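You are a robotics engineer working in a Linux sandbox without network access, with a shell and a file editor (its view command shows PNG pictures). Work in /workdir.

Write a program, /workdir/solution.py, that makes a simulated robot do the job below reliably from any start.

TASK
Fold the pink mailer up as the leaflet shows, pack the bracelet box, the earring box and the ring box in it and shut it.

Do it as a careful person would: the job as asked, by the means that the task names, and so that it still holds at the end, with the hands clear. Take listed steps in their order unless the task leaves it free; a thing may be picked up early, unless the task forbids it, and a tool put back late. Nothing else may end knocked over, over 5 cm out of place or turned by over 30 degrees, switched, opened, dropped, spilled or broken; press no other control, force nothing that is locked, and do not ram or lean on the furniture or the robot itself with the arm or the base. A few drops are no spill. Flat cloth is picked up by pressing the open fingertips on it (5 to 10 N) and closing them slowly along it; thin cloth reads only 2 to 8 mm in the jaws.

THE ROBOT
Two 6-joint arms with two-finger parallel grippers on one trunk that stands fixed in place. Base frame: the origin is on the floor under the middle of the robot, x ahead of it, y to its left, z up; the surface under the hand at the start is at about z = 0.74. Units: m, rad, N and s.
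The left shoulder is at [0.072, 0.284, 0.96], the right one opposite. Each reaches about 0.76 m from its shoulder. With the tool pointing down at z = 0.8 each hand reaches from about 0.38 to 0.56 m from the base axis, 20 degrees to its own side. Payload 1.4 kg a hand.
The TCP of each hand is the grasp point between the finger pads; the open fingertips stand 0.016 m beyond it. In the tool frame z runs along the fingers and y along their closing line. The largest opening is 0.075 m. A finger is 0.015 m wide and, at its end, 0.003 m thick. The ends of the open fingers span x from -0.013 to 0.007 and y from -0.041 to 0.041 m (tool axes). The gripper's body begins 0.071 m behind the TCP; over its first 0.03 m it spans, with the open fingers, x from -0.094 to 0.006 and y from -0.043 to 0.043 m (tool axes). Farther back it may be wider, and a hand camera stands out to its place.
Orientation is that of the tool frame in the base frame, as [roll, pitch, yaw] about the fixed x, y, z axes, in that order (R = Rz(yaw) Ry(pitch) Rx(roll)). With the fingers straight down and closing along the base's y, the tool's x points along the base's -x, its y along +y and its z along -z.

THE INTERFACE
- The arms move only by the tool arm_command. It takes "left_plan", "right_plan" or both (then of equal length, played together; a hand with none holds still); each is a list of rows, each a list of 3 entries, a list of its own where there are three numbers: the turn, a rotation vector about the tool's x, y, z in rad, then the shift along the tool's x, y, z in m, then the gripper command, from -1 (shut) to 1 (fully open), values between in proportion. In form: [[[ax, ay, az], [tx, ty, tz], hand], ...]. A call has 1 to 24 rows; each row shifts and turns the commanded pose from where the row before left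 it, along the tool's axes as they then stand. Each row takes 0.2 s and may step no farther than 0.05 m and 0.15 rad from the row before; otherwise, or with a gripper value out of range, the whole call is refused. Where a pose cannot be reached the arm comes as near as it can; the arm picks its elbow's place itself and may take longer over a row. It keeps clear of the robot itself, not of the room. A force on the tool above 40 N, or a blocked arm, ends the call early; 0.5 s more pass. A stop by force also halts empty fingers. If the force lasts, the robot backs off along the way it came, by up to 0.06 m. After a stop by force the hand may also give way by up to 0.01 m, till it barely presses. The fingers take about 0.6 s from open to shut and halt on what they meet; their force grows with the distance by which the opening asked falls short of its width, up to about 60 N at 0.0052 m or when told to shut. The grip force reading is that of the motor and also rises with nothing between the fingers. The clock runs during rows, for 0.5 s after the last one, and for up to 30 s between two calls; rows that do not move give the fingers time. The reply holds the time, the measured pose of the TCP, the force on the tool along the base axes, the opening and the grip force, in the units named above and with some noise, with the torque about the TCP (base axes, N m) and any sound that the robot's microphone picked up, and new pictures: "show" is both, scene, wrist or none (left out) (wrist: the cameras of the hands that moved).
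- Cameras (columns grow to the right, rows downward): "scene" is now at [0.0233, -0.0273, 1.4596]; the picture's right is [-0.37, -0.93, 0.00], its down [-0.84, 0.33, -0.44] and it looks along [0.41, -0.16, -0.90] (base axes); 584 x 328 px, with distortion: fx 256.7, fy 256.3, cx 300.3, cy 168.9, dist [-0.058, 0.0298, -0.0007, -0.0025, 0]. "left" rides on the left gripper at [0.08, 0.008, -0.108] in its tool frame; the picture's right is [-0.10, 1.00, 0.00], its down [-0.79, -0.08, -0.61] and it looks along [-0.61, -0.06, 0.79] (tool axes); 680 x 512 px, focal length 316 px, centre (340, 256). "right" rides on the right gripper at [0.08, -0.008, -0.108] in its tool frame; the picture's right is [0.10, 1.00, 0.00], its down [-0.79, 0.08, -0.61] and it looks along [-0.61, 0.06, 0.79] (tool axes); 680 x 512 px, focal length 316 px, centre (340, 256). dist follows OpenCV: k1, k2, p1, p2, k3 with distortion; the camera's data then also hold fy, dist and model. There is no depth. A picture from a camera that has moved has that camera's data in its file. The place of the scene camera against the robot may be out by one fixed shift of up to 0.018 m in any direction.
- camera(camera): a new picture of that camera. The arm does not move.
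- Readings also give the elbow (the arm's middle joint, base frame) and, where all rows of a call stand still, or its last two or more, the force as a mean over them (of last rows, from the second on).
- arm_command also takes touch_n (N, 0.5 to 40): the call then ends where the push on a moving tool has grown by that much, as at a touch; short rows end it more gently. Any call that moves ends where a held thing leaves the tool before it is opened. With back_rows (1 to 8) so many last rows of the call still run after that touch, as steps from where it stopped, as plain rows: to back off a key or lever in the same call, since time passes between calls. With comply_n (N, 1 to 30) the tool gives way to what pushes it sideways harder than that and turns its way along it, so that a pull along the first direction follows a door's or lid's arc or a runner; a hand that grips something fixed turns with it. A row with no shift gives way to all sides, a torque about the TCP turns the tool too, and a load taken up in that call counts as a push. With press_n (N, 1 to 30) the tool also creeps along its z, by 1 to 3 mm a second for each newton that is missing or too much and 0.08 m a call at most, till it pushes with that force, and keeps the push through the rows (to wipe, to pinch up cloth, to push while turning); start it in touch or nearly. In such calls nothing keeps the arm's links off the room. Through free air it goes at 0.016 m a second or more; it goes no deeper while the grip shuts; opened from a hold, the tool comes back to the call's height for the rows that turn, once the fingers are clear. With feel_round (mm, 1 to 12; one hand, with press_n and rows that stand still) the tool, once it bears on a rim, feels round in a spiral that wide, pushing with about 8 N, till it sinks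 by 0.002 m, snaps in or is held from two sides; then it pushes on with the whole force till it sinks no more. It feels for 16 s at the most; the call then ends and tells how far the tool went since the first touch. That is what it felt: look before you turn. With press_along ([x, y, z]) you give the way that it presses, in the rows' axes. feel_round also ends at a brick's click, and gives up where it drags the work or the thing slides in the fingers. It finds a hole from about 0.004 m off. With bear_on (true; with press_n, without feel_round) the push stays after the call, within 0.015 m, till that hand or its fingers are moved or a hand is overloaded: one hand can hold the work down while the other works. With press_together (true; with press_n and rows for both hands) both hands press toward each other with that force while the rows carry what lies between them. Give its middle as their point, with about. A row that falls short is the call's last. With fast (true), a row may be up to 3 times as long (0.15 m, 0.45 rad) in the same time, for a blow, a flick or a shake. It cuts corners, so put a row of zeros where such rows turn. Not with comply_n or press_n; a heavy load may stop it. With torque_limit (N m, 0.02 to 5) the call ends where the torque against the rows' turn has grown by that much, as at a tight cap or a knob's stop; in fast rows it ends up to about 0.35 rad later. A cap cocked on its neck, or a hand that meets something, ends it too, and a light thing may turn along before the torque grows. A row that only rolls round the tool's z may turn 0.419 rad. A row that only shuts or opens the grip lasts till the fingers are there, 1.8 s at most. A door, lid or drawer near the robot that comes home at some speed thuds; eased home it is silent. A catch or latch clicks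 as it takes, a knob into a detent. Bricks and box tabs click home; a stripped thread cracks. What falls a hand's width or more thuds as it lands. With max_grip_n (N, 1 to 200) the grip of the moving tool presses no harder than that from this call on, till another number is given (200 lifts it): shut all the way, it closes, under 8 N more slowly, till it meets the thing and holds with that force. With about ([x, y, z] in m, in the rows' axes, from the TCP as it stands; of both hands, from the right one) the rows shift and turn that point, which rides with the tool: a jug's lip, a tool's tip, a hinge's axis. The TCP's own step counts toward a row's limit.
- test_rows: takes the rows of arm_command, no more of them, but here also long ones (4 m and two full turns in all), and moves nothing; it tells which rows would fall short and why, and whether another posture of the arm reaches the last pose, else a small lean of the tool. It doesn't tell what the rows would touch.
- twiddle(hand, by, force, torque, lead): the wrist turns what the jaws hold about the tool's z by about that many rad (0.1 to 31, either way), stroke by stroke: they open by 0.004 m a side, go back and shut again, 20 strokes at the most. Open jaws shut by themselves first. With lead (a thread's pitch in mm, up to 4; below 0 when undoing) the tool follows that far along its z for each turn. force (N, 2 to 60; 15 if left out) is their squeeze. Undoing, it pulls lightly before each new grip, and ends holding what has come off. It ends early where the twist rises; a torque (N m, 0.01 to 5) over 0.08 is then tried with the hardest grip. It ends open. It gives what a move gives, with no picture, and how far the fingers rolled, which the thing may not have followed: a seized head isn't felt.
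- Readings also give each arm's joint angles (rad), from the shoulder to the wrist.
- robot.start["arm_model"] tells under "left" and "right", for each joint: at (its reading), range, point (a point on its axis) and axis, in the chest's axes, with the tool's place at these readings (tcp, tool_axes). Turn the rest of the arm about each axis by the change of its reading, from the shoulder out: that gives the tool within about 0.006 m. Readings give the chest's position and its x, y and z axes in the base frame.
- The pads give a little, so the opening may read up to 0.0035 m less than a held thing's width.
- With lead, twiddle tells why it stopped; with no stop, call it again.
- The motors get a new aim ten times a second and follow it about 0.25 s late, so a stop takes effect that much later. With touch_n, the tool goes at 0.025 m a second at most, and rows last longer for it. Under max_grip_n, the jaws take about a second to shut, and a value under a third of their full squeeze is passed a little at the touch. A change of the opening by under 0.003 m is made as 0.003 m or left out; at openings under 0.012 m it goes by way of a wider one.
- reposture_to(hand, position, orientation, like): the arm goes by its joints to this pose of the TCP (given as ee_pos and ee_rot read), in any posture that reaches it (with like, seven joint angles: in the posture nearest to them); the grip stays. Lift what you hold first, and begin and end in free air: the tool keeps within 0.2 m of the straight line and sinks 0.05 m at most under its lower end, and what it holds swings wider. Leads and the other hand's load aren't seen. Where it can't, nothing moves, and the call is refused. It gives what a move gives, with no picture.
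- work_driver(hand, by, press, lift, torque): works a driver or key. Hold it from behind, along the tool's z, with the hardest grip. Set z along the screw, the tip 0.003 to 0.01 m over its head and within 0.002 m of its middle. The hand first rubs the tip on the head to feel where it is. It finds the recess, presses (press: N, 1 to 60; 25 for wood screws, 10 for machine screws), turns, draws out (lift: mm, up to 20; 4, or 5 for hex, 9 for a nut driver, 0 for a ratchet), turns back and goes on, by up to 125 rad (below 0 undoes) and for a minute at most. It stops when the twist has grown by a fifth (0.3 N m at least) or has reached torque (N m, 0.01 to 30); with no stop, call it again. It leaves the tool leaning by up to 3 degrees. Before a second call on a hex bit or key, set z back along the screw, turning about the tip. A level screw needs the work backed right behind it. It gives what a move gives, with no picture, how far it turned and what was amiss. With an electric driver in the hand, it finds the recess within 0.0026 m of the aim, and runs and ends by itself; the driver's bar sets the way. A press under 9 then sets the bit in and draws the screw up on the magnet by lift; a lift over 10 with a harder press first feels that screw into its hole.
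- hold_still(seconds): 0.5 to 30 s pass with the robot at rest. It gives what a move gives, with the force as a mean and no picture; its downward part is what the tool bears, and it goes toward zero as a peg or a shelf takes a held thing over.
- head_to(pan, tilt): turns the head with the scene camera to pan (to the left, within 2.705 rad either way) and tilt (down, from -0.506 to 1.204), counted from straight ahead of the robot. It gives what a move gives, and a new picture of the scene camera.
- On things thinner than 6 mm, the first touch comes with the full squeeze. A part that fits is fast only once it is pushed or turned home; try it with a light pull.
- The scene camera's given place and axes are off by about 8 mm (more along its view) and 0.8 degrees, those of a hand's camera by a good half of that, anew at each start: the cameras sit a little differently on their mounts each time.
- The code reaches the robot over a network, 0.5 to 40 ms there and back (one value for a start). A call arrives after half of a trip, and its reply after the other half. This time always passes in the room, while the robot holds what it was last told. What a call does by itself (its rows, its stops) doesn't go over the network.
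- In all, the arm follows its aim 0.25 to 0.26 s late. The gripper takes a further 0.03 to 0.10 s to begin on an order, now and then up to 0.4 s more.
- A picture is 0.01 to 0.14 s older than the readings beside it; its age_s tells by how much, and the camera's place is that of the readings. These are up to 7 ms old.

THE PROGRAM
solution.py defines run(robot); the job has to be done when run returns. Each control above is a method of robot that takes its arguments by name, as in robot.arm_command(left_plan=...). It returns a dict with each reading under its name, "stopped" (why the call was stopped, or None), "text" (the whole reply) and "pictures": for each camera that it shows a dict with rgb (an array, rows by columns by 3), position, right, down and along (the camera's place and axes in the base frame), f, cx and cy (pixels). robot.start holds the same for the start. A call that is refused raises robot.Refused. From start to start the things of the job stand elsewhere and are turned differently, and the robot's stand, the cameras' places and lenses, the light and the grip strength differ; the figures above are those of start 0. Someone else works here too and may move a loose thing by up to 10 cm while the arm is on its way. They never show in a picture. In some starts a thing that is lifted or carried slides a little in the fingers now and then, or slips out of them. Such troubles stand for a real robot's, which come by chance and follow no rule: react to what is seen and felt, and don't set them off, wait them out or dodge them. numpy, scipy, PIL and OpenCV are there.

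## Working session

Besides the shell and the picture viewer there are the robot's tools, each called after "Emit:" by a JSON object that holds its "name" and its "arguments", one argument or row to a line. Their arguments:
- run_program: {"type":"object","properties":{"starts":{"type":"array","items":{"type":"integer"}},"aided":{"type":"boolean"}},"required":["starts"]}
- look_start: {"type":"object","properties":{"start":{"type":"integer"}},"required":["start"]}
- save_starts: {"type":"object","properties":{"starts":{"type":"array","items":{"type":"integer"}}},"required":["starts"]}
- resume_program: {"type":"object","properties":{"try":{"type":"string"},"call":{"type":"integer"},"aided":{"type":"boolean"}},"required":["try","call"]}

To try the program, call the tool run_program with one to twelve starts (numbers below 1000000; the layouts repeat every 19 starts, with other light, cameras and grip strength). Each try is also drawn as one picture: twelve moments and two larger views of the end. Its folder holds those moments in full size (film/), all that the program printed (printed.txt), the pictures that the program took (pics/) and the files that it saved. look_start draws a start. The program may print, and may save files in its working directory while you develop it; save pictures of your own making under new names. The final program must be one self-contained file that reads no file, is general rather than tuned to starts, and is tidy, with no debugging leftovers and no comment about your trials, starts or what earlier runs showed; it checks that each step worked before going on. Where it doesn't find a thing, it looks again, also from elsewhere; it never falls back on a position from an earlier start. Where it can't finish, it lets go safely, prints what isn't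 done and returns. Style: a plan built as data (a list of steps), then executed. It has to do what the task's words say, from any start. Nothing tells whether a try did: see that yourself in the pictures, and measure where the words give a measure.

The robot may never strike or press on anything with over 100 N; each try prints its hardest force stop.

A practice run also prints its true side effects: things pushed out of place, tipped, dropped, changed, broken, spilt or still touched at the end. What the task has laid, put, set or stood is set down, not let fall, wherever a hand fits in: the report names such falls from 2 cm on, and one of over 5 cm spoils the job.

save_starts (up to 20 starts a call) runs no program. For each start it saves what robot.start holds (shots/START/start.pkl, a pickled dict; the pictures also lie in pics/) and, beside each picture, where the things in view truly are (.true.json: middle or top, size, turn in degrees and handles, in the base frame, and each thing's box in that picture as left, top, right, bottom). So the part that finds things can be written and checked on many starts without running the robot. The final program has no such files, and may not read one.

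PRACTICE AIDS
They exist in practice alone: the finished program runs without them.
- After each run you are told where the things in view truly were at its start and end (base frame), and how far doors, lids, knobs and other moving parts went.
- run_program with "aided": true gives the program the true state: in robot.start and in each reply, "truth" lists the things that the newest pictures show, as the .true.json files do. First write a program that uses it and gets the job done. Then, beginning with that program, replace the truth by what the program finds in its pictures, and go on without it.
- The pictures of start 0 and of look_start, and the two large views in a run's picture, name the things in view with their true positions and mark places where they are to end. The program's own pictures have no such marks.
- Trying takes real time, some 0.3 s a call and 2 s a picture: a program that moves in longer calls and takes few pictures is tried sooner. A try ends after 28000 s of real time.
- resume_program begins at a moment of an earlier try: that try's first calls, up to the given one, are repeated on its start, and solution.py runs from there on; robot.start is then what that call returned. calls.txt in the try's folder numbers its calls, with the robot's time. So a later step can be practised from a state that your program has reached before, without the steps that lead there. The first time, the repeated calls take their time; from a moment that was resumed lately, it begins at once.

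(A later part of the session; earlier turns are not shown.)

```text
truly, at the start (base frame, m): pink mailer middle [0.42, -0.023, 0.741], turned -75.0 degrees; bracelet box middle [0.478, -0.339, 0.749], turned -152.0 degrees; pink mailer inside top [0.424, -0.022, 0.743], turned -75.0 degrees; earring box middle [0.365, -0.321, 0.749], turned -114.0 degrees; ring box middle [0.447, 0.278, 0.75], turned -86.0 degrees; pink mailer left front ear middle [0.308, 0.065, 0.741], turned to -0.0 degrees (shut 90.0, open 0.0); pink mailer left outer wall middle [0.388, 0.096, 0.741], turned to -0.0 degrees (shut 90.0, open 0.0); pink mailer left wall top middle [0.379, 0.129, 0.741], turned to 0.0 degrees (shut 90.0, open 0.0); pink mailer left inner wall middle [0.37, 0.161, 0.741], turned to 0.0 degrees (shut 90.0, open 0.0); pink mailer front wall middle [0.337, -0.046, 0.741], turned to 0.0 degrees (shut 90.0, open 0.0); pink mailer left back ear middle [0.473, 0.11, 0.741], turned to 0.0 degrees (shut 90.0, open 0.0); pink mailer back wall middle [0.504, -0.001, 0.741], turned to -0.0 degrees (shut 90.0, open 0.0); pink mailer left lid wing middle [0.56, 0.123, 0.741], turned to 0.0 degrees (shut 90.0, open 0.0); pink mailer right front ear middle [0.368, -0.157, 0.741], turned to -0.0 degrees (shut 90.0, open 0.0); pink mailer right outer wall middle [0.453, -0.143, 0.741], turned to -0.0 degrees (shut 90.0, open 0.0); pink mailer lid middle [0.587, 0.022, 0.741], turned to -0.0 degrees (shut 90.0, open 0.0)
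truly, at the end (base frame, m): pink mailer right wall top middle [0.37, -0.112, 0.803], turned to 88.4 degrees (shut 90.0, open 0.0); pink mailer left wall top middle [0.362, 0.069, 0.803], turned to 84.1 degrees (shut 90.0, open 0.0); pink mailer right outer wall middle [0.37, -0.115, 0.772], turned to 89.5 degrees (shut 90.0, open 0.0); pink mailer left outer wall middle [0.362, 0.072, 0.772], turned to 89.6 degrees (shut 90.0, open 0.0); pink mailer left lid wing middle [0.363, 0.061, 0.778], turned to 89.0 degrees (shut 90.0, open 0.0); pink mailer left inner wall middle [0.362, 0.065, 0.773], turned to 95.2 degrees (shut 90.0, open 0.0); pink mailer right inner wall middle [0.37, -0.108, 0.773], turned to 90.9 degrees (shut 90.0, open 0.0); pink mailer right lid wing middle [0.37, -0.103, 0.778], turned to 91.0 degrees (shut 90.0, open 0.0); pink mailer lid middle [0.367, -0.021, 0.8], turned to 91.5 degrees (shut 90.0, open 0.0); pink mailer front wall middle [0.309, -0.024, 0.772], turned to 89.3 degrees (shut 90.0, open 0.0); pink mailer tuck flap middle [0.312, -0.024, 0.771], turned to 88.1 degrees (shut 90.0, open 0.0); pink mailer back wall middle [0.422, -0.019, 0.772], turned to 90.9 degrees (shut 90.0, open 0.0)
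truly, parts that move: pink mailer left front ear turns from 90 (shut) to 0 (open) degrees: -0 at the start, -4.5 to 144 on the way, 89.5 at the end; pink mailer left outer wall turns from 90 (shut) to 0 (open) degrees: -0 at the start, -0.1 to 90.4 on the way, 89.6 at the end; pink mailer left wall top turns from 90 (shut) to 0 (open) degrees: 0 at the start, -1.2 to 98 on the way, 84.1 at the end; pink mailer left inner wall turns from 90 (shut) to 0 (open) degrees: 0 at the start, 0 to 107.7 on the way, 95.2 at the end; pink mailer front wall turns from 90 (shut) to 0 (open) degrees: 0 at the start, 0 to 137 on the way, 89.3 at the end; pink mailer left back ear turns from 90 (shut) to 0 (open) degrees: 0 at the start, -3.7 to 142.2 on the way, 89.5 at the end; pink mailer back wall turns from 90 (shut) to 0 (open) degrees: -0 at the start, -0.3 to 136.5 on the way, 90.9 at the end; pink mailer left lid wing turns from 90 (shut) to 0 (open) degrees: 0 at the start, -1.4 to 109.6 on the way, 89 at the end
The mailer is folded, packed and shut.

start 244: the program ran to its end; ended at 1020 s after 356 calls; force stops 0; side effects: none; picture: runs/084_start244/film.png
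truly, at the start (base frame, m): pink mailer middle [0.258, -0.134, 0.741], turned -76.0 degrees; bracelet box middle [0.372, -0.459, 0.749], turned -59.0 degrees; pink mailer inside top [0.262, -0.133, 0.743], turned -76.0 degrees; earring box middle [0.288, -0.442, 0.749], turned -82.0 degrees; ring box middle [0.331, 0.2, 0.75], turned -93.0 degrees; pink mailer left back ear middle [0.314, -0.002, 0.741], turned to 0.0 degrees (shut 90.0, open 0.0); pink mailer left outer wall middle [0.229, -0.014, 0.741], turned to -0.0 degrees (shut 90.0, open 0.0); pink mailer right wall top middle [0.296, -0.288, 0.741], turned to 0.0 degrees (shut 90.0, open 0.0); pink mailer left wall top middle [0.221, 0.019, 0.741], turned to 0.0 degrees (shut 90.0, open 0.0); pink mailer right outer wall middle [0.288, -0.255, 0.741], turned to -0.0 degrees (shut 90.0, open 0.0); pink mailer right inner wall middle [0.304, -0.32, 0.741], turned to 0.0 degrees (shut 90.0, open 0.0); pink mailer right front ear middle [0.203, -0.266, 0.741], turned to -0.0 degrees (shut 90.0, open 0.0); pink mailer left inner wall middle [0.213, 0.051, 0.741], turned to 0.0 degrees (shut 90.0, open 0.0); pink mailer left lid wing middle [0.401, 0.009, 0.741], turned to 0.0 degrees (shut 90.0, open 0.0); pink mailer back wall middle [0.343, -0.113, 0.741], turned to -0.0 degrees (shut 90.0, open 0.0); pink mailer right back ear middle [0.369, -0.225, 0.741], turned to 0.0 degrees (shut 90.0, open 0.0)
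truly, at the end (base frame, m): pink mailer right wall top middle [0.368, -0.11, 0.803], turned to 86.5 degrees (shut 90.0, open 0.0); pink mailer left wall top middle [0.37, 0.07, 0.803], turned to 82.0 degrees (shut 90.0, open 0.0); pink mailer right outer wall middle [0.368, -0.113, 0.772], turned to 89.6 degrees (shut 90.0, open 0.0); pink mailer left outer wall middle [0.37, 0.074, 0.772], turned to 89.6 degrees (shut 90.0, open 0.0); pink mailer right lid wing middle [0.369, -0.102, 0.778], turned to 89.3 degrees (shut 90.0, open 0.0); pink mailer right inner wall middle [0.368, -0.106, 0.773], turned to 92.8 degrees (shut 90.0, open 0.0); pink mailer left inner wall middle [0.37, 0.067, 0.773], turned to 97.3 degrees (shut 90.0, open 0.0); pink mailer left lid wing middle [0.371, 0.063, 0.778], turned to 89.0 degrees (shut 90.0, open 0.0); pink mailer lid middle [0.37, -0.02, 0.8], turned to 91.5 degrees (shut 90.0, open 0.0); pink mailer front wall middle [0.312, -0.019, 0.772], turned to 89.3 degrees (shut 90.0, open 0.0); pink mailer tuck flap middle [0.315, -0.019, 0.771], turned to 88.1 degrees (shut 90.0, open 0.0); pink mailer back wall middle [0.425, -0.02, 0.772], turned to 90.9 degrees (shut 90.0, open 0.0)
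truly, parts that move: pink mailer left back ear turns from 90 (shut) to 0 (open) degrees: 0 at the start, -2 to 144.3 on the way, 89.5 at the end; pink mailer left outer wall turns from 90 (shut) to 0 (open) degrees: -0 at the start, -0.1 to 90.5 on the way, 89.6 at the end; pink mailer right wall top turns from 90 (shut) to 0 (open) degrees: 0 at the start, -0.5 to 90.5 on the way, 86.5 at the end; pink mailer left wall top turns from 90 (shut) to 0 (open) degrees: 0 at the start, -1.4 to 83.2 on the way, 82 at the end; pink mailer right outer wall turns from 90 (shut) to 0 (open) degrees: -0 at the start, -0.2 to 92.5 on the way, 89.6 at the end; pink mailer right inner wall turns from 90 (shut) to 0 (open) degrees: 0 at the start, 0 to 123.3 on the way, 92.8 at the end; pink mailer right front ear turns from 90 (shut) to 0 (open) degrees: -0 at the start, -5 to 143.7 on the way, 89.5 at the end; pink mailer left inner wall turns from 90 (shut) to 0 (open) degrees: 0 at the start, 0 to 134.3 on the way, 97.3 at the end
The mailer is folded, packed and shut.

start 248: the program ran to its end; ended at 1034 s after 370 calls; force stops 0; side effects: none; picture: runs/084_start248/film.png
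truly, at the start (base frame, m): pink mailer middle [0.341, -0.065, 0.741], turned -111.0 degrees; bracelet box middle [0.416, -0.369, 0.749], turned -91.0 degrees; pink mailer inside top [0.345, -0.066, 0.743], turned -111.0 degrees; earring box middle [0.335, -0.333, 0.749], turned -118.0 degrees; ring box middle [0.391, 0.274, 0.75], turned -70.0 degrees; pink mailer right inner wall middle [0.274, -0.244, 0.741], turned to 0.0 degrees (shut 90.0, open 0.0); pink mailer right wall top middle [0.285, -0.212, 0.741], turned to 0.0 degrees (shut 90.0, open 0.0); pink mailer right outer wall middle [0.297, -0.181, 0.741], turned to -0.0 degrees (shut 90.0, open 0.0); pink mailer left front ear middle [0.301, 0.073, 0.741], turned to -0.0 degrees (shut 90.0, open 0.0); pink mailer right back ear middle [0.381, -0.202, 0.741], turned to 0.0 degrees (shut 90.0, open 0.0); pink mailer front wall middle [0.26, -0.034, 0.741], turned to 0.0 degrees (shut 90.0, open 0.0); pink mailer right front ear middle [0.22, -0.142, 0.741], turned to -0.0 degrees (shut 90.0, open 0.0); pink mailer left outer wall middle [0.384, 0.051, 0.741], turned to -0.0 degrees (shut 90.0, open 0.0); pink mailer left wall top middle [0.396, 0.083, 0.741], turned to 0.0 degrees (shut 90.0, open 0.0); pink mailer left inner wall middle [0.408, 0.114, 0.741], turned to 0.0 degrees (shut 90.0, open 0.0); pink mailer right lid wing middle [0.466, -0.223, 0.741], turned to 0.0 degrees (shut 90.0, open 0.0)
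truly, at the end (base frame, m): pink mailer right wall top middle [0.38, -0.109, 0.803], turned to 81.1 degrees (shut 90.0, open 0.0); pink mailer left wall top middle [0.369, 0.071, 0.803], turned to 84.3 degrees (shut 90.0, open 0.0); pink mailer right outer wall middle [0.38, -0.112, 0.772], turned to 89.6 degrees (shut 90.0, open 0.0); pink mailer left outer wall middle [0.369, 0.075, 0.772], turned to 89.6 degrees (shut 90.0, open 0.0); pink mailer right inner wall middle [0.379, -0.105, 0.774], turned to 98.2 degrees (shut 90.0, open 0.0); pink mailer right lid wing middle [0.38, -0.1, 0.778], turned to 90.3 degrees (shut 90.0, open 0.0); pink mailer left lid wing middle [0.371, 0.064, 0.778], turned to 89.0 degrees (shut 90.0, open 0.0); pink mailer left inner wall middle [0.37, 0.067, 0.773], turned to 95.0 degrees (shut 90.0, open 0.0); pink mailer lid middle [0.375, -0.019, 0.8], turned to 91.5 degrees (shut 90.0, open 0.0); pink mailer front wall middle [0.318, -0.022, 0.772], turned to 89.4 degrees (shut 90.0, open 0.0); pink mailer tuck flap middle [0.321, -0.022, 0.771], turned to 88.1 degrees (shut 90.0, open 0.0); pink mailer back wall middle [0.43, -0.016, 0.772], turned to 90.9 degrees (shut 90.0, open 0.0); polishing cloth middle [0.618, -0.525, 0.758], its own corners [[0.526, -0.47, 0.751], [0.524, -0.538, 0.747], [0.695, -0.559, 0.741], [0.71, -0.459, 0.742]], 27% lying open
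truly, parts that move: pink mailer right inner wall turns from 90 (shut) to 0 (open) degrees: 0 at the start, 0 to 121.9 on the way, 98.2 at the end; pink mailer right wall top turns from 90 (shut) to 0 (open) degrees: 0 at the start, -1 to 84.8 on the way, 81.1 at the end; pink mailer right outer wall turns from 90 (shut) to 0 (open) degrees: -0 at the start, -0.1 to 92.2 on the way, 89.6 at the end; pink mailer left front ear turns from 90 (shut) to 0 (open) degrees: -0 at the start, -8.8 to 143.1 on the way, 89.5 at the end; pink mailer right back ear turns from 90 (shut) to 0 (open) degrees: 0 at the start, -2.5 to 140.7 on the way, 89.5 at the end; pink mailer front wall turns from 90 (shut) to 0 (open) degrees: 0 at the start, 0 to 139.1 on the way, 89.4 at the end; pink mailer right front ear turns from 90 (shut) to 0 (open) degrees: -0 at the start, -8.8 to 143.3 on the way, 89.5 at the end; pink mailer left outer wall turns from 90 (shut) to 0 (open) degrees: -0 at the start, -0.2 to 90.4 on the way, 89.6 at the end
The mailer is folded, packed and shut.

start 249: the program ran to its end; ended at 966 s after 329 calls; force stops 0; side effects: none; picture: runs/084_start249/film.png
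truly, at the start (base frame, m): pink mailer middle [0.464, 0.028, 0.741], turned -63.0 degrees; bracelet box middle [0.521, -0.294, 0.749], turned 113.0 degrees; pink mailer inside top [0.467, 0.03, 0.743], turned -63.0 degrees; earring box middle [0.384, -0.232, 0.749], turned -103.0 degrees; ring box middle [0.468, 0.364, 0.75], turned -105.0 degrees; pink mailer left front ear middle [0.335, 0.091, 0.741], turned to -0.0 degrees (shut 90.0, open 0.0); pink mailer left outer wall middle [0.407, 0.139, 0.741], turned to -0.0 degrees (shut 90.0, open 0.0); pink mailer left wall top middle [0.392, 0.169, 0.741], turned to 0.0 degrees (shut 90.0, open 0.0); pink mailer left inner wall middle [0.376, 0.198, 0.741], turned to 0.0 degrees (shut 90.0, open 0.0); pink mailer right front ear middle [0.44, -0.113, 0.741], turned to -0.0 degrees (shut 90.0, open 0.0); pink mailer front wall middle [0.386, -0.011, 0.741], turned to 0.0 degrees (shut 90.0, open 0.0); pink mailer left back ear middle [0.487, 0.169, 0.741], turned to 0.0 degrees (shut 90.0, open 0.0); pink mailer right outer wall middle [0.52, -0.082, 0.741], turned to -0.0 degrees (shut 90.0, open 0.0); pink mailer right wall top middle [0.536, -0.112, 0.741], turned to 0.0 degrees (shut 90.0, open 0.0); pink mailer back wall middle [0.541, 0.068, 0.741], turned to -0.0 degrees (shut 90.0, open 0.0); pink mailer right inner wall middle [0.551, -0.142, 0.741], turned to 0.0 degrees (shut 90.0, open 0.0)
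truly, at the end (base frame, m): pink mailer right wall top middle [0.361, -0.118, 0.802], turned to 91.8 degrees (shut 90.0, open 0.0); pink mailer left wall top middle [0.359, 0.063, 0.803], turned to 88.4 degrees (shut 90.0, open 0.0); pink mailer right outer wall middle [0.361, -0.121, 0.772], turned to 89.6 degrees (shut 90.0, open 0.0); pink mailer left outer wall middle [0.359, 0.066, 0.772], turned to 89.5 degrees (shut 90.0, open 0.0); pink mailer right lid wing middle [0.361, -0.109, 0.778], turned to 90.3 degrees (shut 90.0, open 0.0); pink mailer right inner wall middle [0.361, -0.114, 0.772], turned to 87.5 degrees (shut 90.0, open 0.0); pink mailer left lid wing middle [0.36, 0.055, 0.778], turned to 89.0 degrees (shut 90.0, open 0.0); pink mailer left inner wall middle [0.359, 0.059, 0.773], turned to 90.9 degrees (shut 90.0, open 0.0); pink mailer lid middle [0.361, -0.027, 0.8], turned to 91.5 degrees (shut 90.0, open 0.0); pink mailer front wall middle [0.303, -0.028, 0.772], turned to 89.3 degrees (shut 90.0, open 0.0); pink mailer tuck flap middle [0.306, -0.028, 0.771], turned to 88.1 degrees (shut 90.0, open 0.0); pink mailer back wall middle [0.416, -0.027, 0.772], turned to 90.9 degrees (shut 90.0, open 0.0); polishing cloth middle [0.668, -0.475, 0.758], its own corners [[0.576, -0.42, 0.751], [0.574, -0.488, 0.747], [0.745, -0.509, 0.741], [0.76, -0.409, 0.742]], 27% lying open
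truly, parts that move: pink mailer left front ear turns from 90 (shut) to 0 (open) degrees: -0 at the start, -8.6 to 143.8 on the way, 89.5 at the end; pink mailer left outer wall turns from 90 (shut) to 0 (open) degrees: -0 at the start, -0.1 to 90.5 on the way, 89.5 at the end; pink mailer left wall top turns from 90 (shut) to 0 (open) degrees: 0 at the start, -1.1 to 89.4 on the way, 88.4 at the end; pink mailer left inner wall turns from 90 (shut) to 0 (open) degrees: 0 at the start, 0 to 128.9 on the way, 90.9 at the end; pink mailer right front ear turns from 90 (shut) to 0 (open) degrees: -0 at the start, -8.6 to 144 on the way, 89.5 at the end; pink mailer front wall turns from 90 (shut) to 0 (open) degrees: 0 at the start, 0 to 139.1 on the way, 89.3 at the end; pink mailer left back ear turns from 90 (shut) to 0 (open) degrees: 0 at the start, -2.3 to 142.5 on the way, 89.5 at the end; pink mailer right outer wall turns from 90 (shut) to 0 (open) degrees: -0 at the start, -0.2 to 92 on the way, 89.6 at the end
The mailer is folded, packed and shut.
```

```bash
cd /workdir; ls runs | sed 's/_.*//' | sort -u | tail -6; ls -d runs/08*; cat /tmp/chk.py; python3 /tmp/chk.py 084
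```

```text
076
077
078
079
080
084
runs/080_start76
runs/080_start77
runs/080_start78
runs/080_start79
runs/080_start81
runs/080_start86
runs/080_start87
runs/080_start88
runs/080_start90
runs/080_start92
runs/080_start93
runs/080_start94
runs/084_start202
runs/084_start205
runs/084_start212
runs/084_start213
runs/084_start214
runs/084_start220
runs/084_start231
runs/084_start240
runs/084_start244
runs/084_start248
runs/084_start249
runs/084_start253
import sys,glob,cv2,numpy as np,os
ims=[]
for d in sorted(glob.glob('/workdir/runs/'+sys.argv[1]+'*')):
    F=sorted(glob.glob(d+'/pics/*_scene.png'));row=[]
    for f in (F[-2],F[-1]):
        im=cv2.imread(f)[85:235,235:385];row.append(cv2.resize(im,None,fx=1.4,fy=1.4,interpolation=cv2.INTER_CUBIC))
    im=np.hstack(row);cv2.putText(im,d.split('start')[1],(4,16),0,.55,(0,255,255),2);ims.append(im)
while len(ims)%3: ims.append(0*ims[0])
cv2.imwrite('/tmp/a.png',np.vstack([np.hstack(ims[i:i+3]) for i in range(0,len(ims),3)]))
```

View /tmp/a.png

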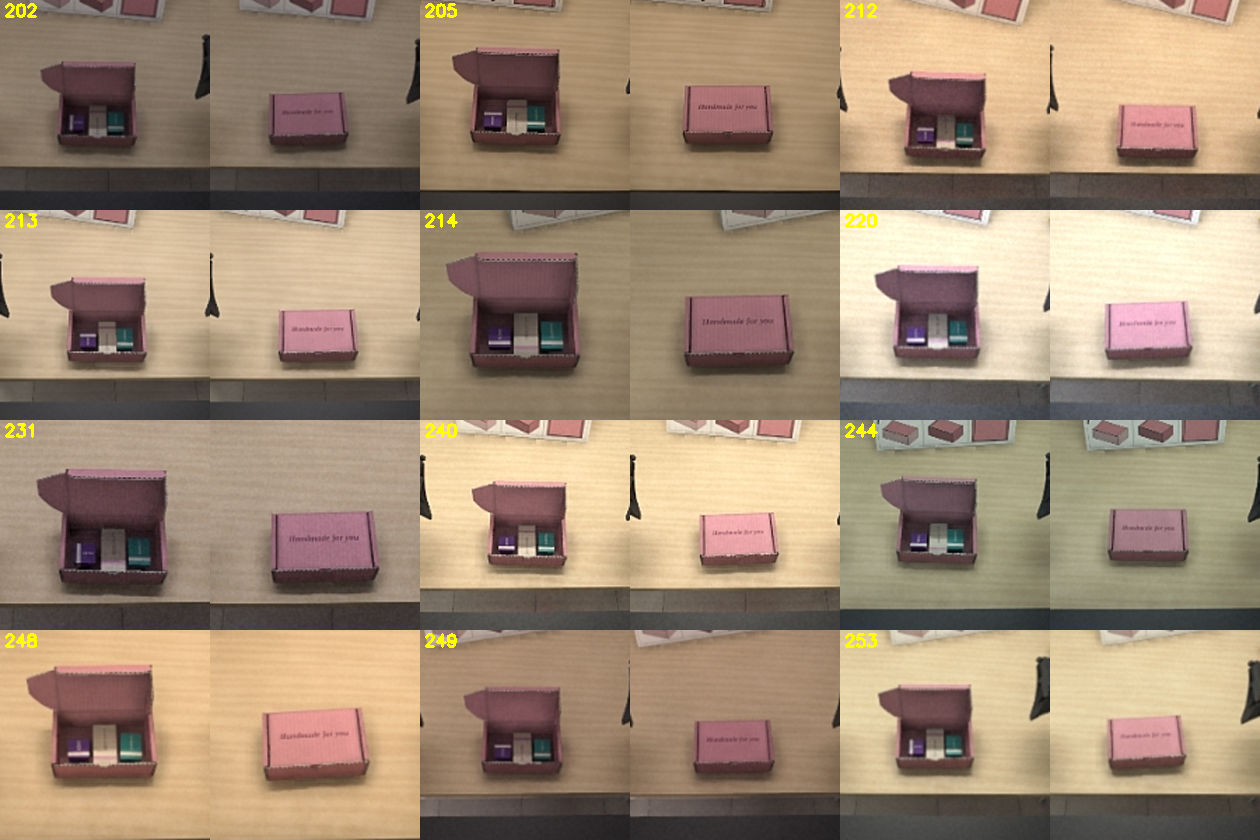

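```bash
cd /workdir; cat src/d_folds.py
```

```text
# ---------------------------------------------------------------- touching the card

BLANK = Thing('mailer', mailer_panels(), CARD / 2, CARD)


def panel(name, angles):
    """A panel's pose in the mailer's frame."""
    return BLANK.unfold(angles)[name]


def moment(angle, length, rest=0):
    """What it takes, in N mm, to bend a crease of some length from its rest to an angle."""
    peak = max(angle, rest / 0.58 + 10.5)
    return 0.11 * length * (10.5 + 0.075 * (peak - 10.5)) * np.clip((angle - rest) / (peak - rest), 0, 1)


def against(name, angles, point, rot, force=0.0, opening=0.0, side=0):
    """The shut fingers, or one finger, pushing on the outer face of a panel at a point of the flat blank."""
    frame = panel(name, angles)
    normal = np.abs(rot.T @ frame.rot[:, 2])
    gap = 6 * normal[0] + (1.5 if side else 3) * normal[1]
    return Spot(frame @ (*point, -gap), rot, finger(side, opening + 3), opening, force * frame.rot[:, 2])


def shifted(spot, x=0, y=0, z=0):
    """A spot somewhat away from another, with no push."""
    return spot._replace(at=vec(x, y, z) + spot.at, push=np.zeros(3))


def carried(spot, frame):
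    """A spot that is given in a frame, as seen from outside that frame."""
    return spot._replace(at=frame @ spot.at, rot=frame.rot @ spot.rot, push=frame.rot @ spot.push)


def overbend(rig, arm, path, first, last, back, by):
    """Card springs back: push a panel well past its place, let the crease set, and ease off."""
    rig.go(arm, *map(path, series(first, last, by)), step=10)
    rig.dwell()
    rig.go(arm, *[shifted(path(angle)) for angle in series(last, back, 15)], step=20)


@contextmanager
def pinned(rig, arm, point, rot, force):
    """Hold the mailer down with the shut fingers while the other hand works."""
    at, back = vec(*point, CARD + 6 * abs(rot[2, 0]) + 3 * abs(rot[2, 1])), -rot[:, 2]
    rig.go(arm, Spot(at + 80 * back, rot), Spot(at + 10 * back + 6 * UP), Spot(at + 4 * UP),
           Spot(at + UP, push=-5 * UP), WAIT)
    rig.bear(arm, force, 9)
    yield
    rig.go(arm, Spot(at + 18 * UP), Spot(at + 15 * UP + 35 * back), Spot(at + 65 * UP + 35 * back))
    rig.resync(arm)


def press(rig, arm, spot, force):
    """Lower a spot till the hand bears on the card with a force; gives the place then aimed at."""
    def load(depth, step):
        rig.go(arm, shifted(spot, z=-depth), WAIT, WAIT, step=step)
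        return arm.force[2]

    free, depth = load(-6, 20), force / 3 - 1
    for _ in range(5):
        missing = force + free - load(depth, 4)
        if -4 < missing < 2.5:
            break
        depth += np.clip(missing / 3, -3, 3)
    return spot.at - depth * UP


# Where a flap's crease is taken, how wide the flap is there, and the hand's possible tilts toward the robot.
Flap = namedtuple('Flap', 'name side x y width tilts')
LIPS = {side: Flap(f'{side} inner wall', side, 0, 161, 57.8, (0, -14, 15)) for side in SIDES}
WING = Flap('right lid wing', 'right', 183, 81.7, 51.6, (26,))


def best_pinch(rig, flap):
    """How far a hand can roll at best while it pinches a flap, with that arm and the spot to begin at."""
    s, opening, pinches = SIDES[flap.side], flap.width + 11, []
    for arm, tilt in product(rig.arms, flap.tilts):
        at = vec(flap.x, s * (flap.y - 5), CARD + 6 * abs(sin(tilt)))
        spot = Spot(at, ry(-tilt) @ DOWN, finger(-s, opening), opening)
        roll = next((roll for roll in range(0, 48, 4)
                     if arm.comfort(spot._replace(rot=rx(s * roll) @ spot.rot), rig.mailer.pose) < 9), 48) - 4
        pinches.append((roll - abs(tilt) / 3 - 7 * (arm.side != flap.side) - 8 * arm.shortfalls, roll, arm, spot))
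    return max(pinches, key=lambda pinch: pinch[0])[1:]


def pinch_up(rig, flap):
    """Tip a flat flap up between a finger just inside its crease and one at its edge, to get under it later."""
    s, width, (top, arm, spot) = SIDES[flap.side], flap.width, best_pinch(rig, flap)
    back, tip, roll = -spot.rot[:, 2], spot.tip, 0
    top = max(20, min(top, 50 - rig.mailer.angles[flap.name]))
    tilted = spot._replace(rot=rx(-s * (1.2, 2.2, 0.7, 3)[rig.attempt]) @ spot.rot)
    if arm.side != flap.side:
        rig.go(rig.other(arm), aside(rig.other(arm)), frame=BASE, step=40)
    rig.approach(arm, shifted(tilted, *40 * back))
    at = press(rig, arm, tilted, 18)
    rig.go(arm, Spot(at, tip=tip), max_grip_n=8)
    rig.go(arm, WAIT, WAIT, WAIT)
    if arm.width > width - 1:
        at, tip = at + (0, 3 * s, 0), finger(-s, width + 5)
        for roll, sink, twist, grip in ((4, 0, 0.45, 8), (14, 0.7, 4, 8), (top, top / 20, 4, 14)):
            rig.go(arm, Spot(at - sink * UP, rx(s * roll) @ spot.rot, tip), twist=twist, max_grip_n=grip)
            if arm.width < width - 6:
                break
    rig.go(arm, Spot(at, None, tip, WIDE), WAIT, WAIT, Spot(at + 12 * UP, None, tip, WIDE),
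           Spot(at + 35 * back, rx(s * roll / 3) @ spot.rot, tip, WIDE), Spot(at + 60 * back, spot.rot, tip, WIDE),
           max_grip_n=200)


# ---------------------------------------------------------------- sliding the mailer

def glide(start, goal):
    """The poses on the way from one place on the table to another."""
    change = start.change_to(goal)
    count = int(np.linalg.norm(change[:3]) / 15 + abs(change[5]) / 4) + 1
    return [start.nudged(change * (index + 1) / count) for index in range(count)]


def tow(rig, arm, grip, goal):
    rig.go(arm, *[carried(grip, pose) for pose in glide(rig.mailer.pose, goal)], frame=Pose())
    rig.mailer.pose = goal


def flap_grip(rig, arm, goal):
    """How much at ease an arm is at best in towing the mailer by its lifted inner wall, and that grip."""
    side, grips = arm.side, []
    angles = {f'{side} outer wall': 2, f'{side} wall top': 6, f'{side} inner wall': 32}
    for x, swing in product((0, 38), (0, -15, -28, 10, 20, 30, 42)):
        grip = Spot(panel(f'{side} inner wall', angles) @ (x, arm.sign * 200, CARD / 2),
                    arm.hand(180, 90, 50) @ ry(-swing))
        ease = min(arm.comfort(spot, pose) for spot in (grip, shifted(grip, 0, arm.sign * 25, -10))
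                   for pose in (rig.mailer.pose, goal))
        grips.append((min(ease, 12) - abs(swing) / 10 - x / 20, grip))
    return max(grips, key=lambda grip: grip[0])


def steadied(rig, arm):
    """Pin the mailer down at the first place that an arm reaches with ease, if there is one."""
    rot, y = arm.hand(90, 95, 27), arm.sign * 45
    for x in (0, 40, 85) if rig.mailer.angles['back wall'] < 10 else [0]:
        if not rig.sprung(arm.side) and arm.comfort(Spot((x, y, CARD), rot), rig.mailer.pose) > 15 + 6 * rig.attempt:
            return pinned(rig, arm, (x, y), rot, 8)
    return nullcontext()


def slide_by_flap(rig, arm, goal):
    """Take the lifted inner wall between the fingers and draw the mailer along."""
    s, holder, (_, grip) = arm.sign, rig.other(arm), flap_grip(rig, arm, goal)
    edge = 161 + 57.8 * cos(rig.mailer.angles[f'{arm.side} inner wall'])

    def scoop(out, up=0):
        return Spot((grip.at[0], s * (edge + out), 6 + up), grip.rot, finger(s, 30), 30)

    with steadied(rig, holder):
        rig.go(arm, scoop(12, 50), scoop(12))
        rig.go(arm, scoop(-7), grip._replace(opening=30), step=8)
        rig.go(arm, grip, WAIT, max_grip_n=40)
    rig.stand_by(holder)
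    tow(rig, arm, grip, goal)
    rig.go(arm, grip._replace(opening=30), scoop(-5), scoop(14), scoop(14, 60), step=12, max_grip_n=200)


def slide_by_wall(rig, arm, goal):
    """Take a finished side wall between the fingers and draw the mailer along."""
    grip = Spot(vec(-12, arm.sign * 90, 38), arm.hand(180, 180, 28))
    astride = grip._replace(opening=40)
    above = shifted(astride, *-70 * grip.rot[:, 2])
    rig.go(arm, above, astride, grip, WAIT, max_grip_n=25)
    tow(rig, arm, grip, goal)
    rig.go(arm, astride, above, max_grip_n=200)


# ---------------------------------------------------------------- the front and back walls

def lift_by_wing(rig, crease, held, top, rest):
    """Take the lid by its lifted wing and bend a crease to an angle, while the panel beyond it is held down."""
    arm, wing = rig.right, 'right lid wing'

    def grip(angle, opening=0):
        angles = {'back wall': angle / 8, 'lid': angle / 30, crease: angle, wing: 36}
        frame = panel(held, angles).inverse() @ panel(wing, angles)
        return Spot(frame @ (184, -113, CARD / 2), frame.rot @ arm.hand(180, 90, 90), opening=opening)

    first = max(0, rig.mailer.angles[crease] - 8)
    rig.go(arm, shifted(grip(first, 35), 0, -40, 60), shifted(grip(first, 35), 0, -30))
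    rig.go(arm, grip(first, 35), WAIT, step=8)
    rig.go(arm, grip(first), WAIT, WAIT, max_grip_n=40)
    rig.go(arm, *map(grip, series(first, top, 5)), WAIT, *map(grip, series(top, rest, 6)), step=20)
    rig.go(arm, grip(rest, 30), WAIT, shifted(grip(rest, 30), 0, -45, 15), max_grip_n=200)


def crease_front_wall(rig):
    """With the front wall held flat, lift the rest of the blank: afterwards the wall stands up a little."""
    with pinned(rig, rig.left, (-76, 40), rig.left.hand(90, 90, 35), 13):
        lift_by_wing(rig, 'front wall', 'front wall', 56 + 4 * rig.attempt, 10)


def base_held(rig):
    return pinned(rig, rig.left, (-12, 15), rig.left.hand(90, 132, 34), 13)


def crease_back_wall(rig):
    with base_held(rig):
        lift_by_wing(rig, 'back wall', 'base', 66 + 3 * rig.attempt, 26)


def raise_back_wall(rig):
    arm, first = rig.right, max(17, rig.mailer.angles['back wall'] - 12)

    def path(angle):
        lever = ramp(angle, {20: 125, 60: 75, 130: 64})
        rot = arm.hand(180, ramp(angle, {30: 97, 90: 85, 130: 90}), ramp(angle, {30: 80, 60: 72}))
        return against('back wall', {'back wall': angle}, (56.6 + lever, -66), rot, 0.6 + moment(angle, 180) / lever)

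    with base_held(rig):
        rig.go(arm, shifted(path(first), y=-100)._replace(rot=arm.hand(180, 90, 64)), shifted(path(first)))
        overbend(rig, arm, path, first, 132, 70, 7)
        rig.go(arm, shifted(path(70), 10, -100))


def raise_front_wall(rig):
    arm, holder, rest = rig.right, rig.left, rig.mailer.angles['front wall']

    def path(angle):
        rot = arm.hand(90, ramp(angle, {20: 160, 90: 135}), ramp(angle, {20: 22, 90: 40}))
        force = moment(angle, 180, rest) / ramp(angle, {60: 60, 85: 48})
        face = against('front wall', {'front wall': angle}, (-104.6, -32), rot, force)
        edge = vec(-56.6 - 60 * cos(angle), -32, max(6.5, 60 * sin(angle) - 13.5))
        return Spot(face.at + ramp(angle, {20: 1, 80: 0}) * (edge - face.at), rot,
                    push=face.push + (ramp(angle, {20: 1, 40: 2.5, 100: 1.5}), 0, 0))

    with pinned(rig, holder, (12, 22), holder.hand(120, 100, 32), 16):
        rig.go(arm, shifted(path(rest), -12, z=90), shifted(path(rest), -12))
        overbend(rig, arm, path, rest - 8, 148, 68, 8)
        rig.go(arm, shifted(path(68), -15, -30, 60))


# ---------------------------------------------------------------- the ears

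def fold_back_ear(rig, side):
    arm, ear = rig.arm(side), f'{side} back ear'
    s, holder, wall, rest = arm.sign, rig.other(arm), rig.mailer.angles['back wall'], rig.mailer.angles[ear]

    def path(angle):
        angles = {'back wall': wall + ramp(angle, {0: 3, 40: 14, 90: 8}) * (90 - wall) / 22, ear: angle}
        rot = arm.hand(ramp(angle, {0: 255, 60: 240}), ramp(angle, {0: 105, 100: 120, 160: 130}), 40)
        point = 56.6 + ramp(angle, {0: 24, 60: 18, 160: 12}), s * 131
        return against(ear, angles, point, rot, moment(angle, 55, rest) / 41)

    with pinned(rig, holder, (0, -s * 45), holder.hand(100, 95, 27), 12):
        start = path(rest - 25)
        rig.go(arm, shifted(start, 0, s * 50, 50), shifted(start, 0, s * 25, 2), shifted(start, z=2))
        overbend(rig, arm, path, rest - 25, 142 + 5 * rig.attempt, 75, 12)
        rig.go(arm, shifted(path(75), 0, s * 50, 70))
        rig.stand_by(arm)


def fold_front_ear(rig, side):
    """Grip the ear from above and turn it with the wrist."""
    arm, ear = rig.arm(side), f'{side} front ear'
    s, holder = arm.sign, rig.other(arm)
    rot = np.c_[(0, -s, 0), (0, 0, -s), (1, 0, 0)]
    wall, first = rig.mailer.angles['front wall'] + 1, max(18, rig.mailer.angles[ear])

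    def grip(angle, wall, opening=0, lift=0):
        frame = panel(ear, {'front wall': wall, ear: angle})
        return Spot(frame @ (-86.6 - lift, s * 115.8, CARD / 2), frame.rot @ rot, opening=opening)

    with pinned(rig, holder, (0, -s * 132), holder.hand(100, 95, 20), 10):
        rig.go(arm, grip(first, wall, 44, 70), grip(first, wall, 44))
        rig.go(arm, grip(first, wall), WAIT, WAIT, max_grip_n=30)
        rig.go(arm, grip(max(60, first), 85), grip(100, 85), grip(145 + 5 * rig.attempt, 85), step=10)
        rig.dwell()
        rig.go(arm, grip(110, 86), grip(88, 86), step=10)
        rig.go(arm, grip(88, 86, 24), WAIT, WAIT, grip(88, 86, 24, 60), max_grip_n=200)


# ---------------------------------------------------------------- the side walls

def rolling_path(arm, rests=(0, 0, 0), slack=13.5):
    """One finger on the inner wall as its direction goes round; the other comes to back the outer wall."""
    s, names, first = arm.sign, side_panels(arm.side), sum(rests)

    def from_rest(rest, table):
        return {first: rest, **{x: max(value, rest) for x, value in table.items() if x > first + 15}}

    outer = from_rest(rests[0], {60: 30, 105: 60, 150: 88, 170: 90, 236: 90})
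    top = from_rest(rests[1], {60: 7, 105: 12, 150: 20, 170: 24, 236: 24})

    def path(angle):
        angles = ramp(angle, outer), ramp(angle, top)
        lean = ramp(angle, {30: 54, 100: 45, 150: 25, 200: 18, 240: 3})
        spot = partial(against, names[2], dict(zip(names, (*angles, angle - sum(angles)))),
                       (ramp(angle, {100: -6, 200: 20}), s * 205),
                       rx(-s * lean) @ ry(-ramp(angle, {30: 0, 150: 25, 215: 48})) @ DOWN,
                       ramp(angle, {15: 0, 60: 1.5, 170: 2}), side=-s)
        span = (98.8 + ramp(angle, {170: slack, 200: 0.5}) - abs(spot().at[1])) / cos(lean) - 3
        return spot(opening=min(ramp(angle, {70: 0, 140: WIDE}), max(0, span) if angle > 150 else WIDE))

    return path


def stand_up(rig, arm):
    """Raise a side by its inner wall, till that is nearly level over the ears."""
    s, rests = arm.sign, [rig.mailer.angles[name] for name in side_panels(arm.side)]
    path, first = rolling_path(arm, rests), sum(rests)
    if first < 45:
        rig.go(arm, Spot((-6, s * 234, 65), path(first).rot), Spot((-6, s * 224, 5)),
               Spot((-6, s * (161 + 45 * cos(first)), 5), push=(0, -s, 0)), step=15)
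    else:
        rig.go(arm, shifted(path(first), 0, s * 40, 50), shifted(path(first), 0, s * 15, 5), step=15)
    rig.go(arm, *map(path, series(first + 5, 170, 8)), step=10)


def stand_up_again(rig, arm, spot):
    """Raise a side that was rolled and has sprung back, by its outer wall."""
    wall = f'{arm.side} outer wall'
    way = [carried(spot, panel(wall, {wall: angle}) @ panel(wall, {wall: 90}).inverse())
           for angle in series(max(36, rig.mailer.angles[wall] - 8), 90, 8)]
    wide = way[0]._replace(opening=spot.opening + 14, tip=finger(-arm.sign, spot.opening + 16))
    rig.go(arm, shifted(wide, *-80 * wide.rot[:, 2]), shifted(wide), step=15)
    rig.go(arm, *way, step=10)


@contextmanager
def back_wall_upright(rig, arm):
    """Press on a back ear, which both holds the mailer and pulls the back wall up square."""
    ear, rest = f'{arm.side} back ear', rig.mailer.angles['back wall']

    def on_ear(wall, lift=0, force=0, pull=0):
        x, _, z = panel(ear, {'back wall': wall, ear: 86}) @ (112, arm.sign * 114.8, CARD / 2)
        return Spot((x, arm.sign * (74 - 0.4 * force), z + 4 + lift), arm.hand(264, 90, 40), push=(-pull, 0, -force))

    rig.go(arm, on_ear(rest, 70), on_ear(rest, 8))
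    rig.go(arm, on_ear(rest), on_ear(rest, 0, 10), on_ear(max(80, rest), 0, 10, 1), on_ear(88, 0, 10, 1), WAIT, step=4)
    rig.bear(arm, 10, 3)
    yield
    rig.go(arm, on_ear(86, 0, 2), on_ear(82, 5), on_ear(82, 20), on_ear(82, 80))
    rig.resync(arm)


def astride_wall(arm, height, opening=0, force=0, tilt=48):
    """The fingers on both faces of a side wall and the palm over its top."""
    return Spot((-38, arm.sign * 89.5, height), ry(-tilt) @ DOWN, PALM, opening, -force * UP)


def roll_over(rig, arm, again):
    """Turn the inner wall down and squeeze it to the outer one; if its tabs jam on the base, squeeze lower down."""
    path = rolling_path(arm, slack=-2) if again else rolling_path(arm)
    if again:
        stand_up_again(rig, arm, path(170))
    rig.go(arm, *map(path, series(174, 236, 6)), step=5)
    for tilt in (48, 41, 41, 38):
        squeeze = astride_wall(arm, 71, tilt=tilt)
        rig.go(arm, squeeze._replace(opening=arm.width + 5 if tilt < 48 else None), squeeze, WAIT, WAIT, WAIT,
               max_grip_n=55)
        if arm.width < 11:
            break
    if not 6.5 < arm.width < 24:
        raise Trouble(f'the {arm.side} wall is not doubled between the fingers')


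# The jaws' opening, their squeeze, and the palm's load in turn: a squeeze brings the tabs over their slots,
# and easing it lets the palm push them down.
COAXING = ((0, 5, 28), (0, 5, 28), (13, 30, 28), (13, 30, 28), (9, 30, 22), (0, 55, 22))


def latch(rig, arm):
    """Bear on the doubled wall with the palm till its tabs click in."""
    astride, extra = partial(astride_wall, arm), -10
    rig.go(arm, astride(71), WAIT, astride(66), WAIT, max_grip_n=5)
    for opening, squeeze, load in COAXING * 5:
        try:
            rig.go(arm, astride(64, opening, load + extra), WAIT, WAIT, max_grip_n=squeeze)
            extra += np.clip(load - arm.force[2], -5, 5)
        except Trouble:
            extra -= 5
        if rig.clicked:
            break
    rig.go(arm, astride(69, 13))
    rig.go(arm, astride(69, WIDE), WAIT, WAIT, shifted(astride(170, WIDE), y=14 * arm.sign), max_grip_n=200)


def roll_side(rig, side):
    """Raise a side's outer wall, roll the inner wall over the ears and latch it."""
    arm = rig.arm(side)
    holder, (_, top, inner) = rig.other(arm), [rig.mailer.angles[name] for name in side_panels(side)]
    if rig.upright(side):
        rig.go(arm, astride_wall(arm, 170, 40), astride_wall(arm, 71, 40))
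        return latch(rig, arm)
    back_is_square, again = holder.side in rig.latched, rig.sprung(side) and top + inner > 55
    with pinned(rig, holder, (-5, holder.sign * 35), holder.hand(100, 95, 27), 10):
        if not again:
            stand_up(rig, arm)
        if back_is_square:
            roll_over(rig, arm, again)
            latch(rig, arm)
    if not back_is_square:
        with back_wall_upright(rig, holder):
            roll_over(rig, arm, again)
        latch(rig, arm)


# ---------------------------------------------------------------- the lid

UPRIGHT = -6.0  # the lid's angle while its flaps are worked on


def lid_panel(lid, name='lid', angle=0.0):
    return panel(name, {name: angle, 'back wall': 90, 'lid': lid})


def in_plane(arm, slant, camera=1):
    """Tool axes in a flat panel's plane, slanting from the lid's length to the arm's side; camera 1 is outward."""
    z, x = -vec(cos(slant), arm.sign * sin(slant), 0), camera * vec(-sin(slant), arm.sign * cos(slant), 0)
    return np.c_[x, np.cross(z, x), z]


def inner_finger(rot):
    """The finger on the inner side of a panel in whose plane the hand lies."""
    return int(np.sign(rot[2, 1]))


def wing_grip(arm, point, lid, angle, opening=0, out=0):
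    frame, rot = lid_panel(lid, f'{arm.side} lid wing', angle), in_plane(arm, 72)
    return Spot(frame @ (vec(point[0], arm.sign * point[1], CARD / 2) - out * rot[:, 2]), frame.rot @ rot, TIP, opening)


def flap_push(name, point, lid, angle, rot, opening, side, force):
    """A fingertip pushing on the outer face of a flap of the lid."""
    frame = lid_panel(lid, name, angle)
    gap = 1 + 3 * sin(max(0, angle)) + 3.5 * (angle < 30)
    return Spot(frame @ (*point, -gap), rot, finger(side, opening), opening, force * frame.rot[:, 2])


def wing_push(arm, rot, rest, angle, opening=0, share=0.5, lid=UPRIGHT):
    lever = ramp(angle, {0: 37, 120: 34})
    return flap_push(f'{arm.side} lid wing', (185.5, arm.sign * (81.7 + lever)), lid, angle,
                     lid_panel(UPRIGHT).rot @ rot, opening, inner_finger(rot), share * moment(angle, 100, rest) / lever)


def tuck_push(arm, rest, angle, opening=0, share=0.5):
    lever, rot = ramp(angle, {0: 41, 120: 38}), in_plane(arm, ramp(angle, {0: 45, 100: 32}))
    return flap_push('tuck flap', (227.4 + lever, arm.sign * ramp(angle, {0: 5, 100: -2})), UPRIGHT, angle,
                     ry(-ramp(angle, {0: 12, 100: 0})) @ lid_panel(UPRIGHT).rot @ rot, opening, inner_finger(rot),
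                     share * moment(angle, 154, rest) / lever)


def tuck_pinch(arm, lid, pitch, depth):
    """One fingertip on the lid and one on the folded tuck flap, the hand pitched like a lid at some angle."""
    outer, inner = depth * tan(lid - pitch) + 1.7, depth * tan(pitch + 64 - lid) + 1.7
    rot, crease = lid_panel(pitch).rot, lid_panel(lid) @ (227.4, -2 * arm.sign, CARD / 2)
    return Spot(crease + rot @ (3.2 - depth, 0, (inner - outer) / 2), rot @ in_plane(arm, 32), TIP, outer + inner,
                rot @ (-2, 0, 0))


@contextmanager
def lid_held(rig, arm):
    """Hold the lid upright by its side, across the flat wing."""
    lid, wing = rig.mailer.angles['lid'], rig.mailer.angles[f'{arm.side} lid wing']
    grip = partial(wing_grip, arm, (155.5, 63.7))
    rig.go(arm, grip(lid, wing, 50, 110), grip(lid, 0, 50), grip(lid, 0), WAIT, grip(UPRIGHT, 0), max_grip_n=200)
    yield grip(UPRIGHT, 0)
    rig.go(arm, grip(UPRIGHT, 0, 40), WAIT, grip(UPRIGHT - 4, 0, 40, 110))


@contextmanager
def backstop(rig, arm):
    """Keep the mailer from sliding or tipping backward, with the shut fingers behind its back wall."""
    s = arm.sign
    rig.go(arm, Spot((40, s * 170, 90), arm.hand(180, 90, 60)), Spot((85, s * 130, 35)), Spot((80, s * 55, 35)),
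           Spot((66.5, s * 55, 35)), step=20)
    yield
    rig.go(arm, Spot((80, s * 55, 35)), Spot((85, s * 150, 60)))


def crease_right_wing(rig):
    """Fold the wing back onto the lid with one finger, and squeeze the two so that it stays near square."""
    arm, holder, rest = rig.right, rig.left, rig.mailer.angles['right lid wing']
    lid, rot = lid_panel(UPRIGHT), in_plane(arm, 62, -1)
    push, first = partial(wing_push, arm, rot, rest), rest - 14 if rest > 30 else 0

    def clamp(opening, out=0, force=0):
        return Spot(lid @ (185.5, -51.7 - out, -max(0, opening - 16) / 3), lid.rot @ rot,
                    finger(-inner_finger(rot), opening), opening, (0, force, 0))

    with lid_held(rig, holder) as grip:
        start = push(first, ramp(first, {20: 0, 80: 56}))
        rig.go(arm, shifted(start, 32 * cos(first), -90, 20), shifted(start, 32 * cos(first), -5))
        rig.go(arm, *[push(angle, ramp(angle, {20: 0, 80: 56}), 0.8) for angle in series(first - 22, 125, 12)], step=10)
        rig.go(arm, clamp(38, 3, 4), clamp(26, 0, 4), WAIT, step=4, max_grip_n=200)
        reached = Pose(grip.at - grip.rot @ TIP, grip.rot) @ holder.pose.inverse() @ (arm.pose @ clamp(26).tip)
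        depth = 81.7 + reached[1]
        rig.go(arm, clamp(3.4 + depth * tan(25 - 6 * rig.attempt), 0, 3), WAIT)
        rig.dwell()
        rig.go(arm, clamp(34, 0, 2), clamp(44, 30), clamp(44, 85))


def crease_tuck_flap(rig):
    arm, rest = rig.right, max(0, rig.mailer.angles['tuck flap'])
    push = partial(tuck_push, arm, rest)
    with lid_held(rig, rig.left):
        rig.go(arm, Spot((40, -190, 190), arm.hand(180, 90, 40)), shifted(push(rest), 35, -130, 30),
               shifted(push(rest), 35, -20))
        rig.go(arm, *[push(angle, ramp(angle, {20: 0, 80: 58}), 0.9) for angle in series(rest - 24, 108, 12)], WAIT,
               step=10)
        rig.go(arm, shifted(push(80, 58)), shifted(push(50, 58)), shifted(push(50, 58), 0, -20, 35),
               shifted(push(50, 58), 0, -150, 35))


def shut_lid(rig):
    """Crease the left wing; then lower the lid by its tuck flap, guiding wing and flap inside the walls."""
    left, right, angles = rig.left, rig.right, rig.mailer.angles
    grip, lid, rest = partial(wing_grip, left, (162.5, 105.7)), angles['lid'], angles['left lid wing']
    with backstop(rig, right):
        rig.go(left, grip(lid, rest, 50, 80), grip(lid, rest, 50), grip(lid, rest), WAIT, grip(UPRIGHT, rest),
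               max_grip_n=40)
        if rest < 50:
            rig.go(left, *[grip(UPRIGHT, angle) for angle in series(rest, 110, 12)])
            rig.dwell()
        rig.go(left, grip(UPRIGHT, 90), grip(UPRIGHT, 63))

    rest = angles['tuck flap']
    push = partial(tuck_push, right, rest, opening=62)
    rig.go(right, Spot((60, -190, 170), right.hand(180, 90, 40)), shifted(push(rest - 10), 0, -140, 35),
           shifted(push(rest - 10), 0, -10, 25), push(rest - 10))
    rig.go(right, *map(push, series(rest - 10, 105, 11)), tuck_pinch(right, UPRIGHT, UPRIGHT, 17), step=8)
    rig.go(left, grip(UPRIGHT, 63, 24), grip(UPRIGHT, 63, 24, 60), max_grip_n=200)

    def lower(lid):
        return tuck_pinch(right, lid, ramp(lid, {12: UPRIGHT, 36: 8, 72: 40}), ramp(lid, {UPRIGHT: 17, 36: 22}))

    def close(lid, pitch, force):
        rot = in_plane(right, 32)
        return Spot(lid_panel(lid) @ (203.4, 2, -3), lid_panel(pitch).rot @ rot, finger(-inner_finger(rot), 46), 46,
                    -force * UP)

    guide, lids = partial(wing_push, left, in_plane(left, 60), 62), series(UPRIGHT, 36, 6)
    rig.go(left, Spot((-10, 175, 140), left.hand(180, 120, 65)), shifted(guide(62), 5, 50), shifted(guide(62), 5, 15))
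    rig.go(left, *map(guide, series(53, 98, 9)), step=10)
    rig.move({left: [guide(98, lid=lid) for lid in lids], right: [lower(lid) for lid in lids]}, step=10)
    rig.go(left, shifted(guide(98, lid=36), 0, 20), shifted(guide(98, lid=36), 0, 50, 20))
    with backstop(rig, left):
        rig.go(right, *map(lower, (45, 55, 63, 72)), step=6)
        rig.go(right, close(72, 20, 3), close(80, 10, 3), close(86, 6, 3), close(91, 6, 5), WAIT, step=6)
        rig.go(right, close(92, 6, 12), WAIT, step=6)
        rig.dwell()
    rig.go(right, shifted(close(90, 6, 0), z=5), shifted(close(90, 6, 0), z=70), step=15)
```

```bash
cd /workdir; cat /tmp/top.py; python3 /tmp/top.py 079 2>&1 | cut -c1-260 | head -40
```

```text
import sys,glob,pickle
sys.path.insert(0,'/workdir/dev')
from rep import *
for d in sorted(glob.glob('/workdir/runs/'+sys.argv[1]+'*')):
    L=pickle.load(open(d+'/log.pkl','rb'))
    for side in('right','left'):
        out=[];last=None
        for l in L:
            a=true_angles(l).get(side+' wall top')
            if a is None or (last is None and a<79.5): continue
            if last is None or abs(a-last)>1.2: out.append('%s:%.0f'%(l['by'][:9],a));last=a
        print(d[-2:],side[0],*out)
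58 r latch:81 latch:91 slide_by_:90
58 l latch:81 latch:88
61 r latch:82 latch:90 slide_by_:88
61 l latch:88
63 r latch:83 latch:91 slide_by_:89
63 l latch:83 latch:88
64 r latch:82 latch:89 slide_by_:87 slide_by_:86 slide_by_:84
64 l latch:88
65 r latch:80 latch:88 slide_by_:87 slide_by_:85
65 l roll_over:98 roll_over:70 latch:80 latch:87 latch:89
66 r latch:80 latch:83 latch:92 roll_over:90 slide_by_:89
66 l roll_over:98 roll_over:71 latch:81 latch:83 latch:86
68 r latch:80 latch:88 slide_by_:86
68 l roll_over:98 roll_over:68 latch:80 latch:82 latch:87
70 r latch:80 latch:95 latch:94 slide_by_:92 slide_by_:91
70 l latch:88
72 r latch:80 latch:85 slide_by_:83
72 l roll_over:98 roll_over:68 latch:81 latch:83 latch:87
73 r
73 l
74 r latch:85 latch:92 slide_by_:90 slide_by_:89
74 l latch:89
75 r latch:95 slide_by_:93 slide_by_:92
75 l roll_over:92 roll_over:69 latch:81 latch:83
```

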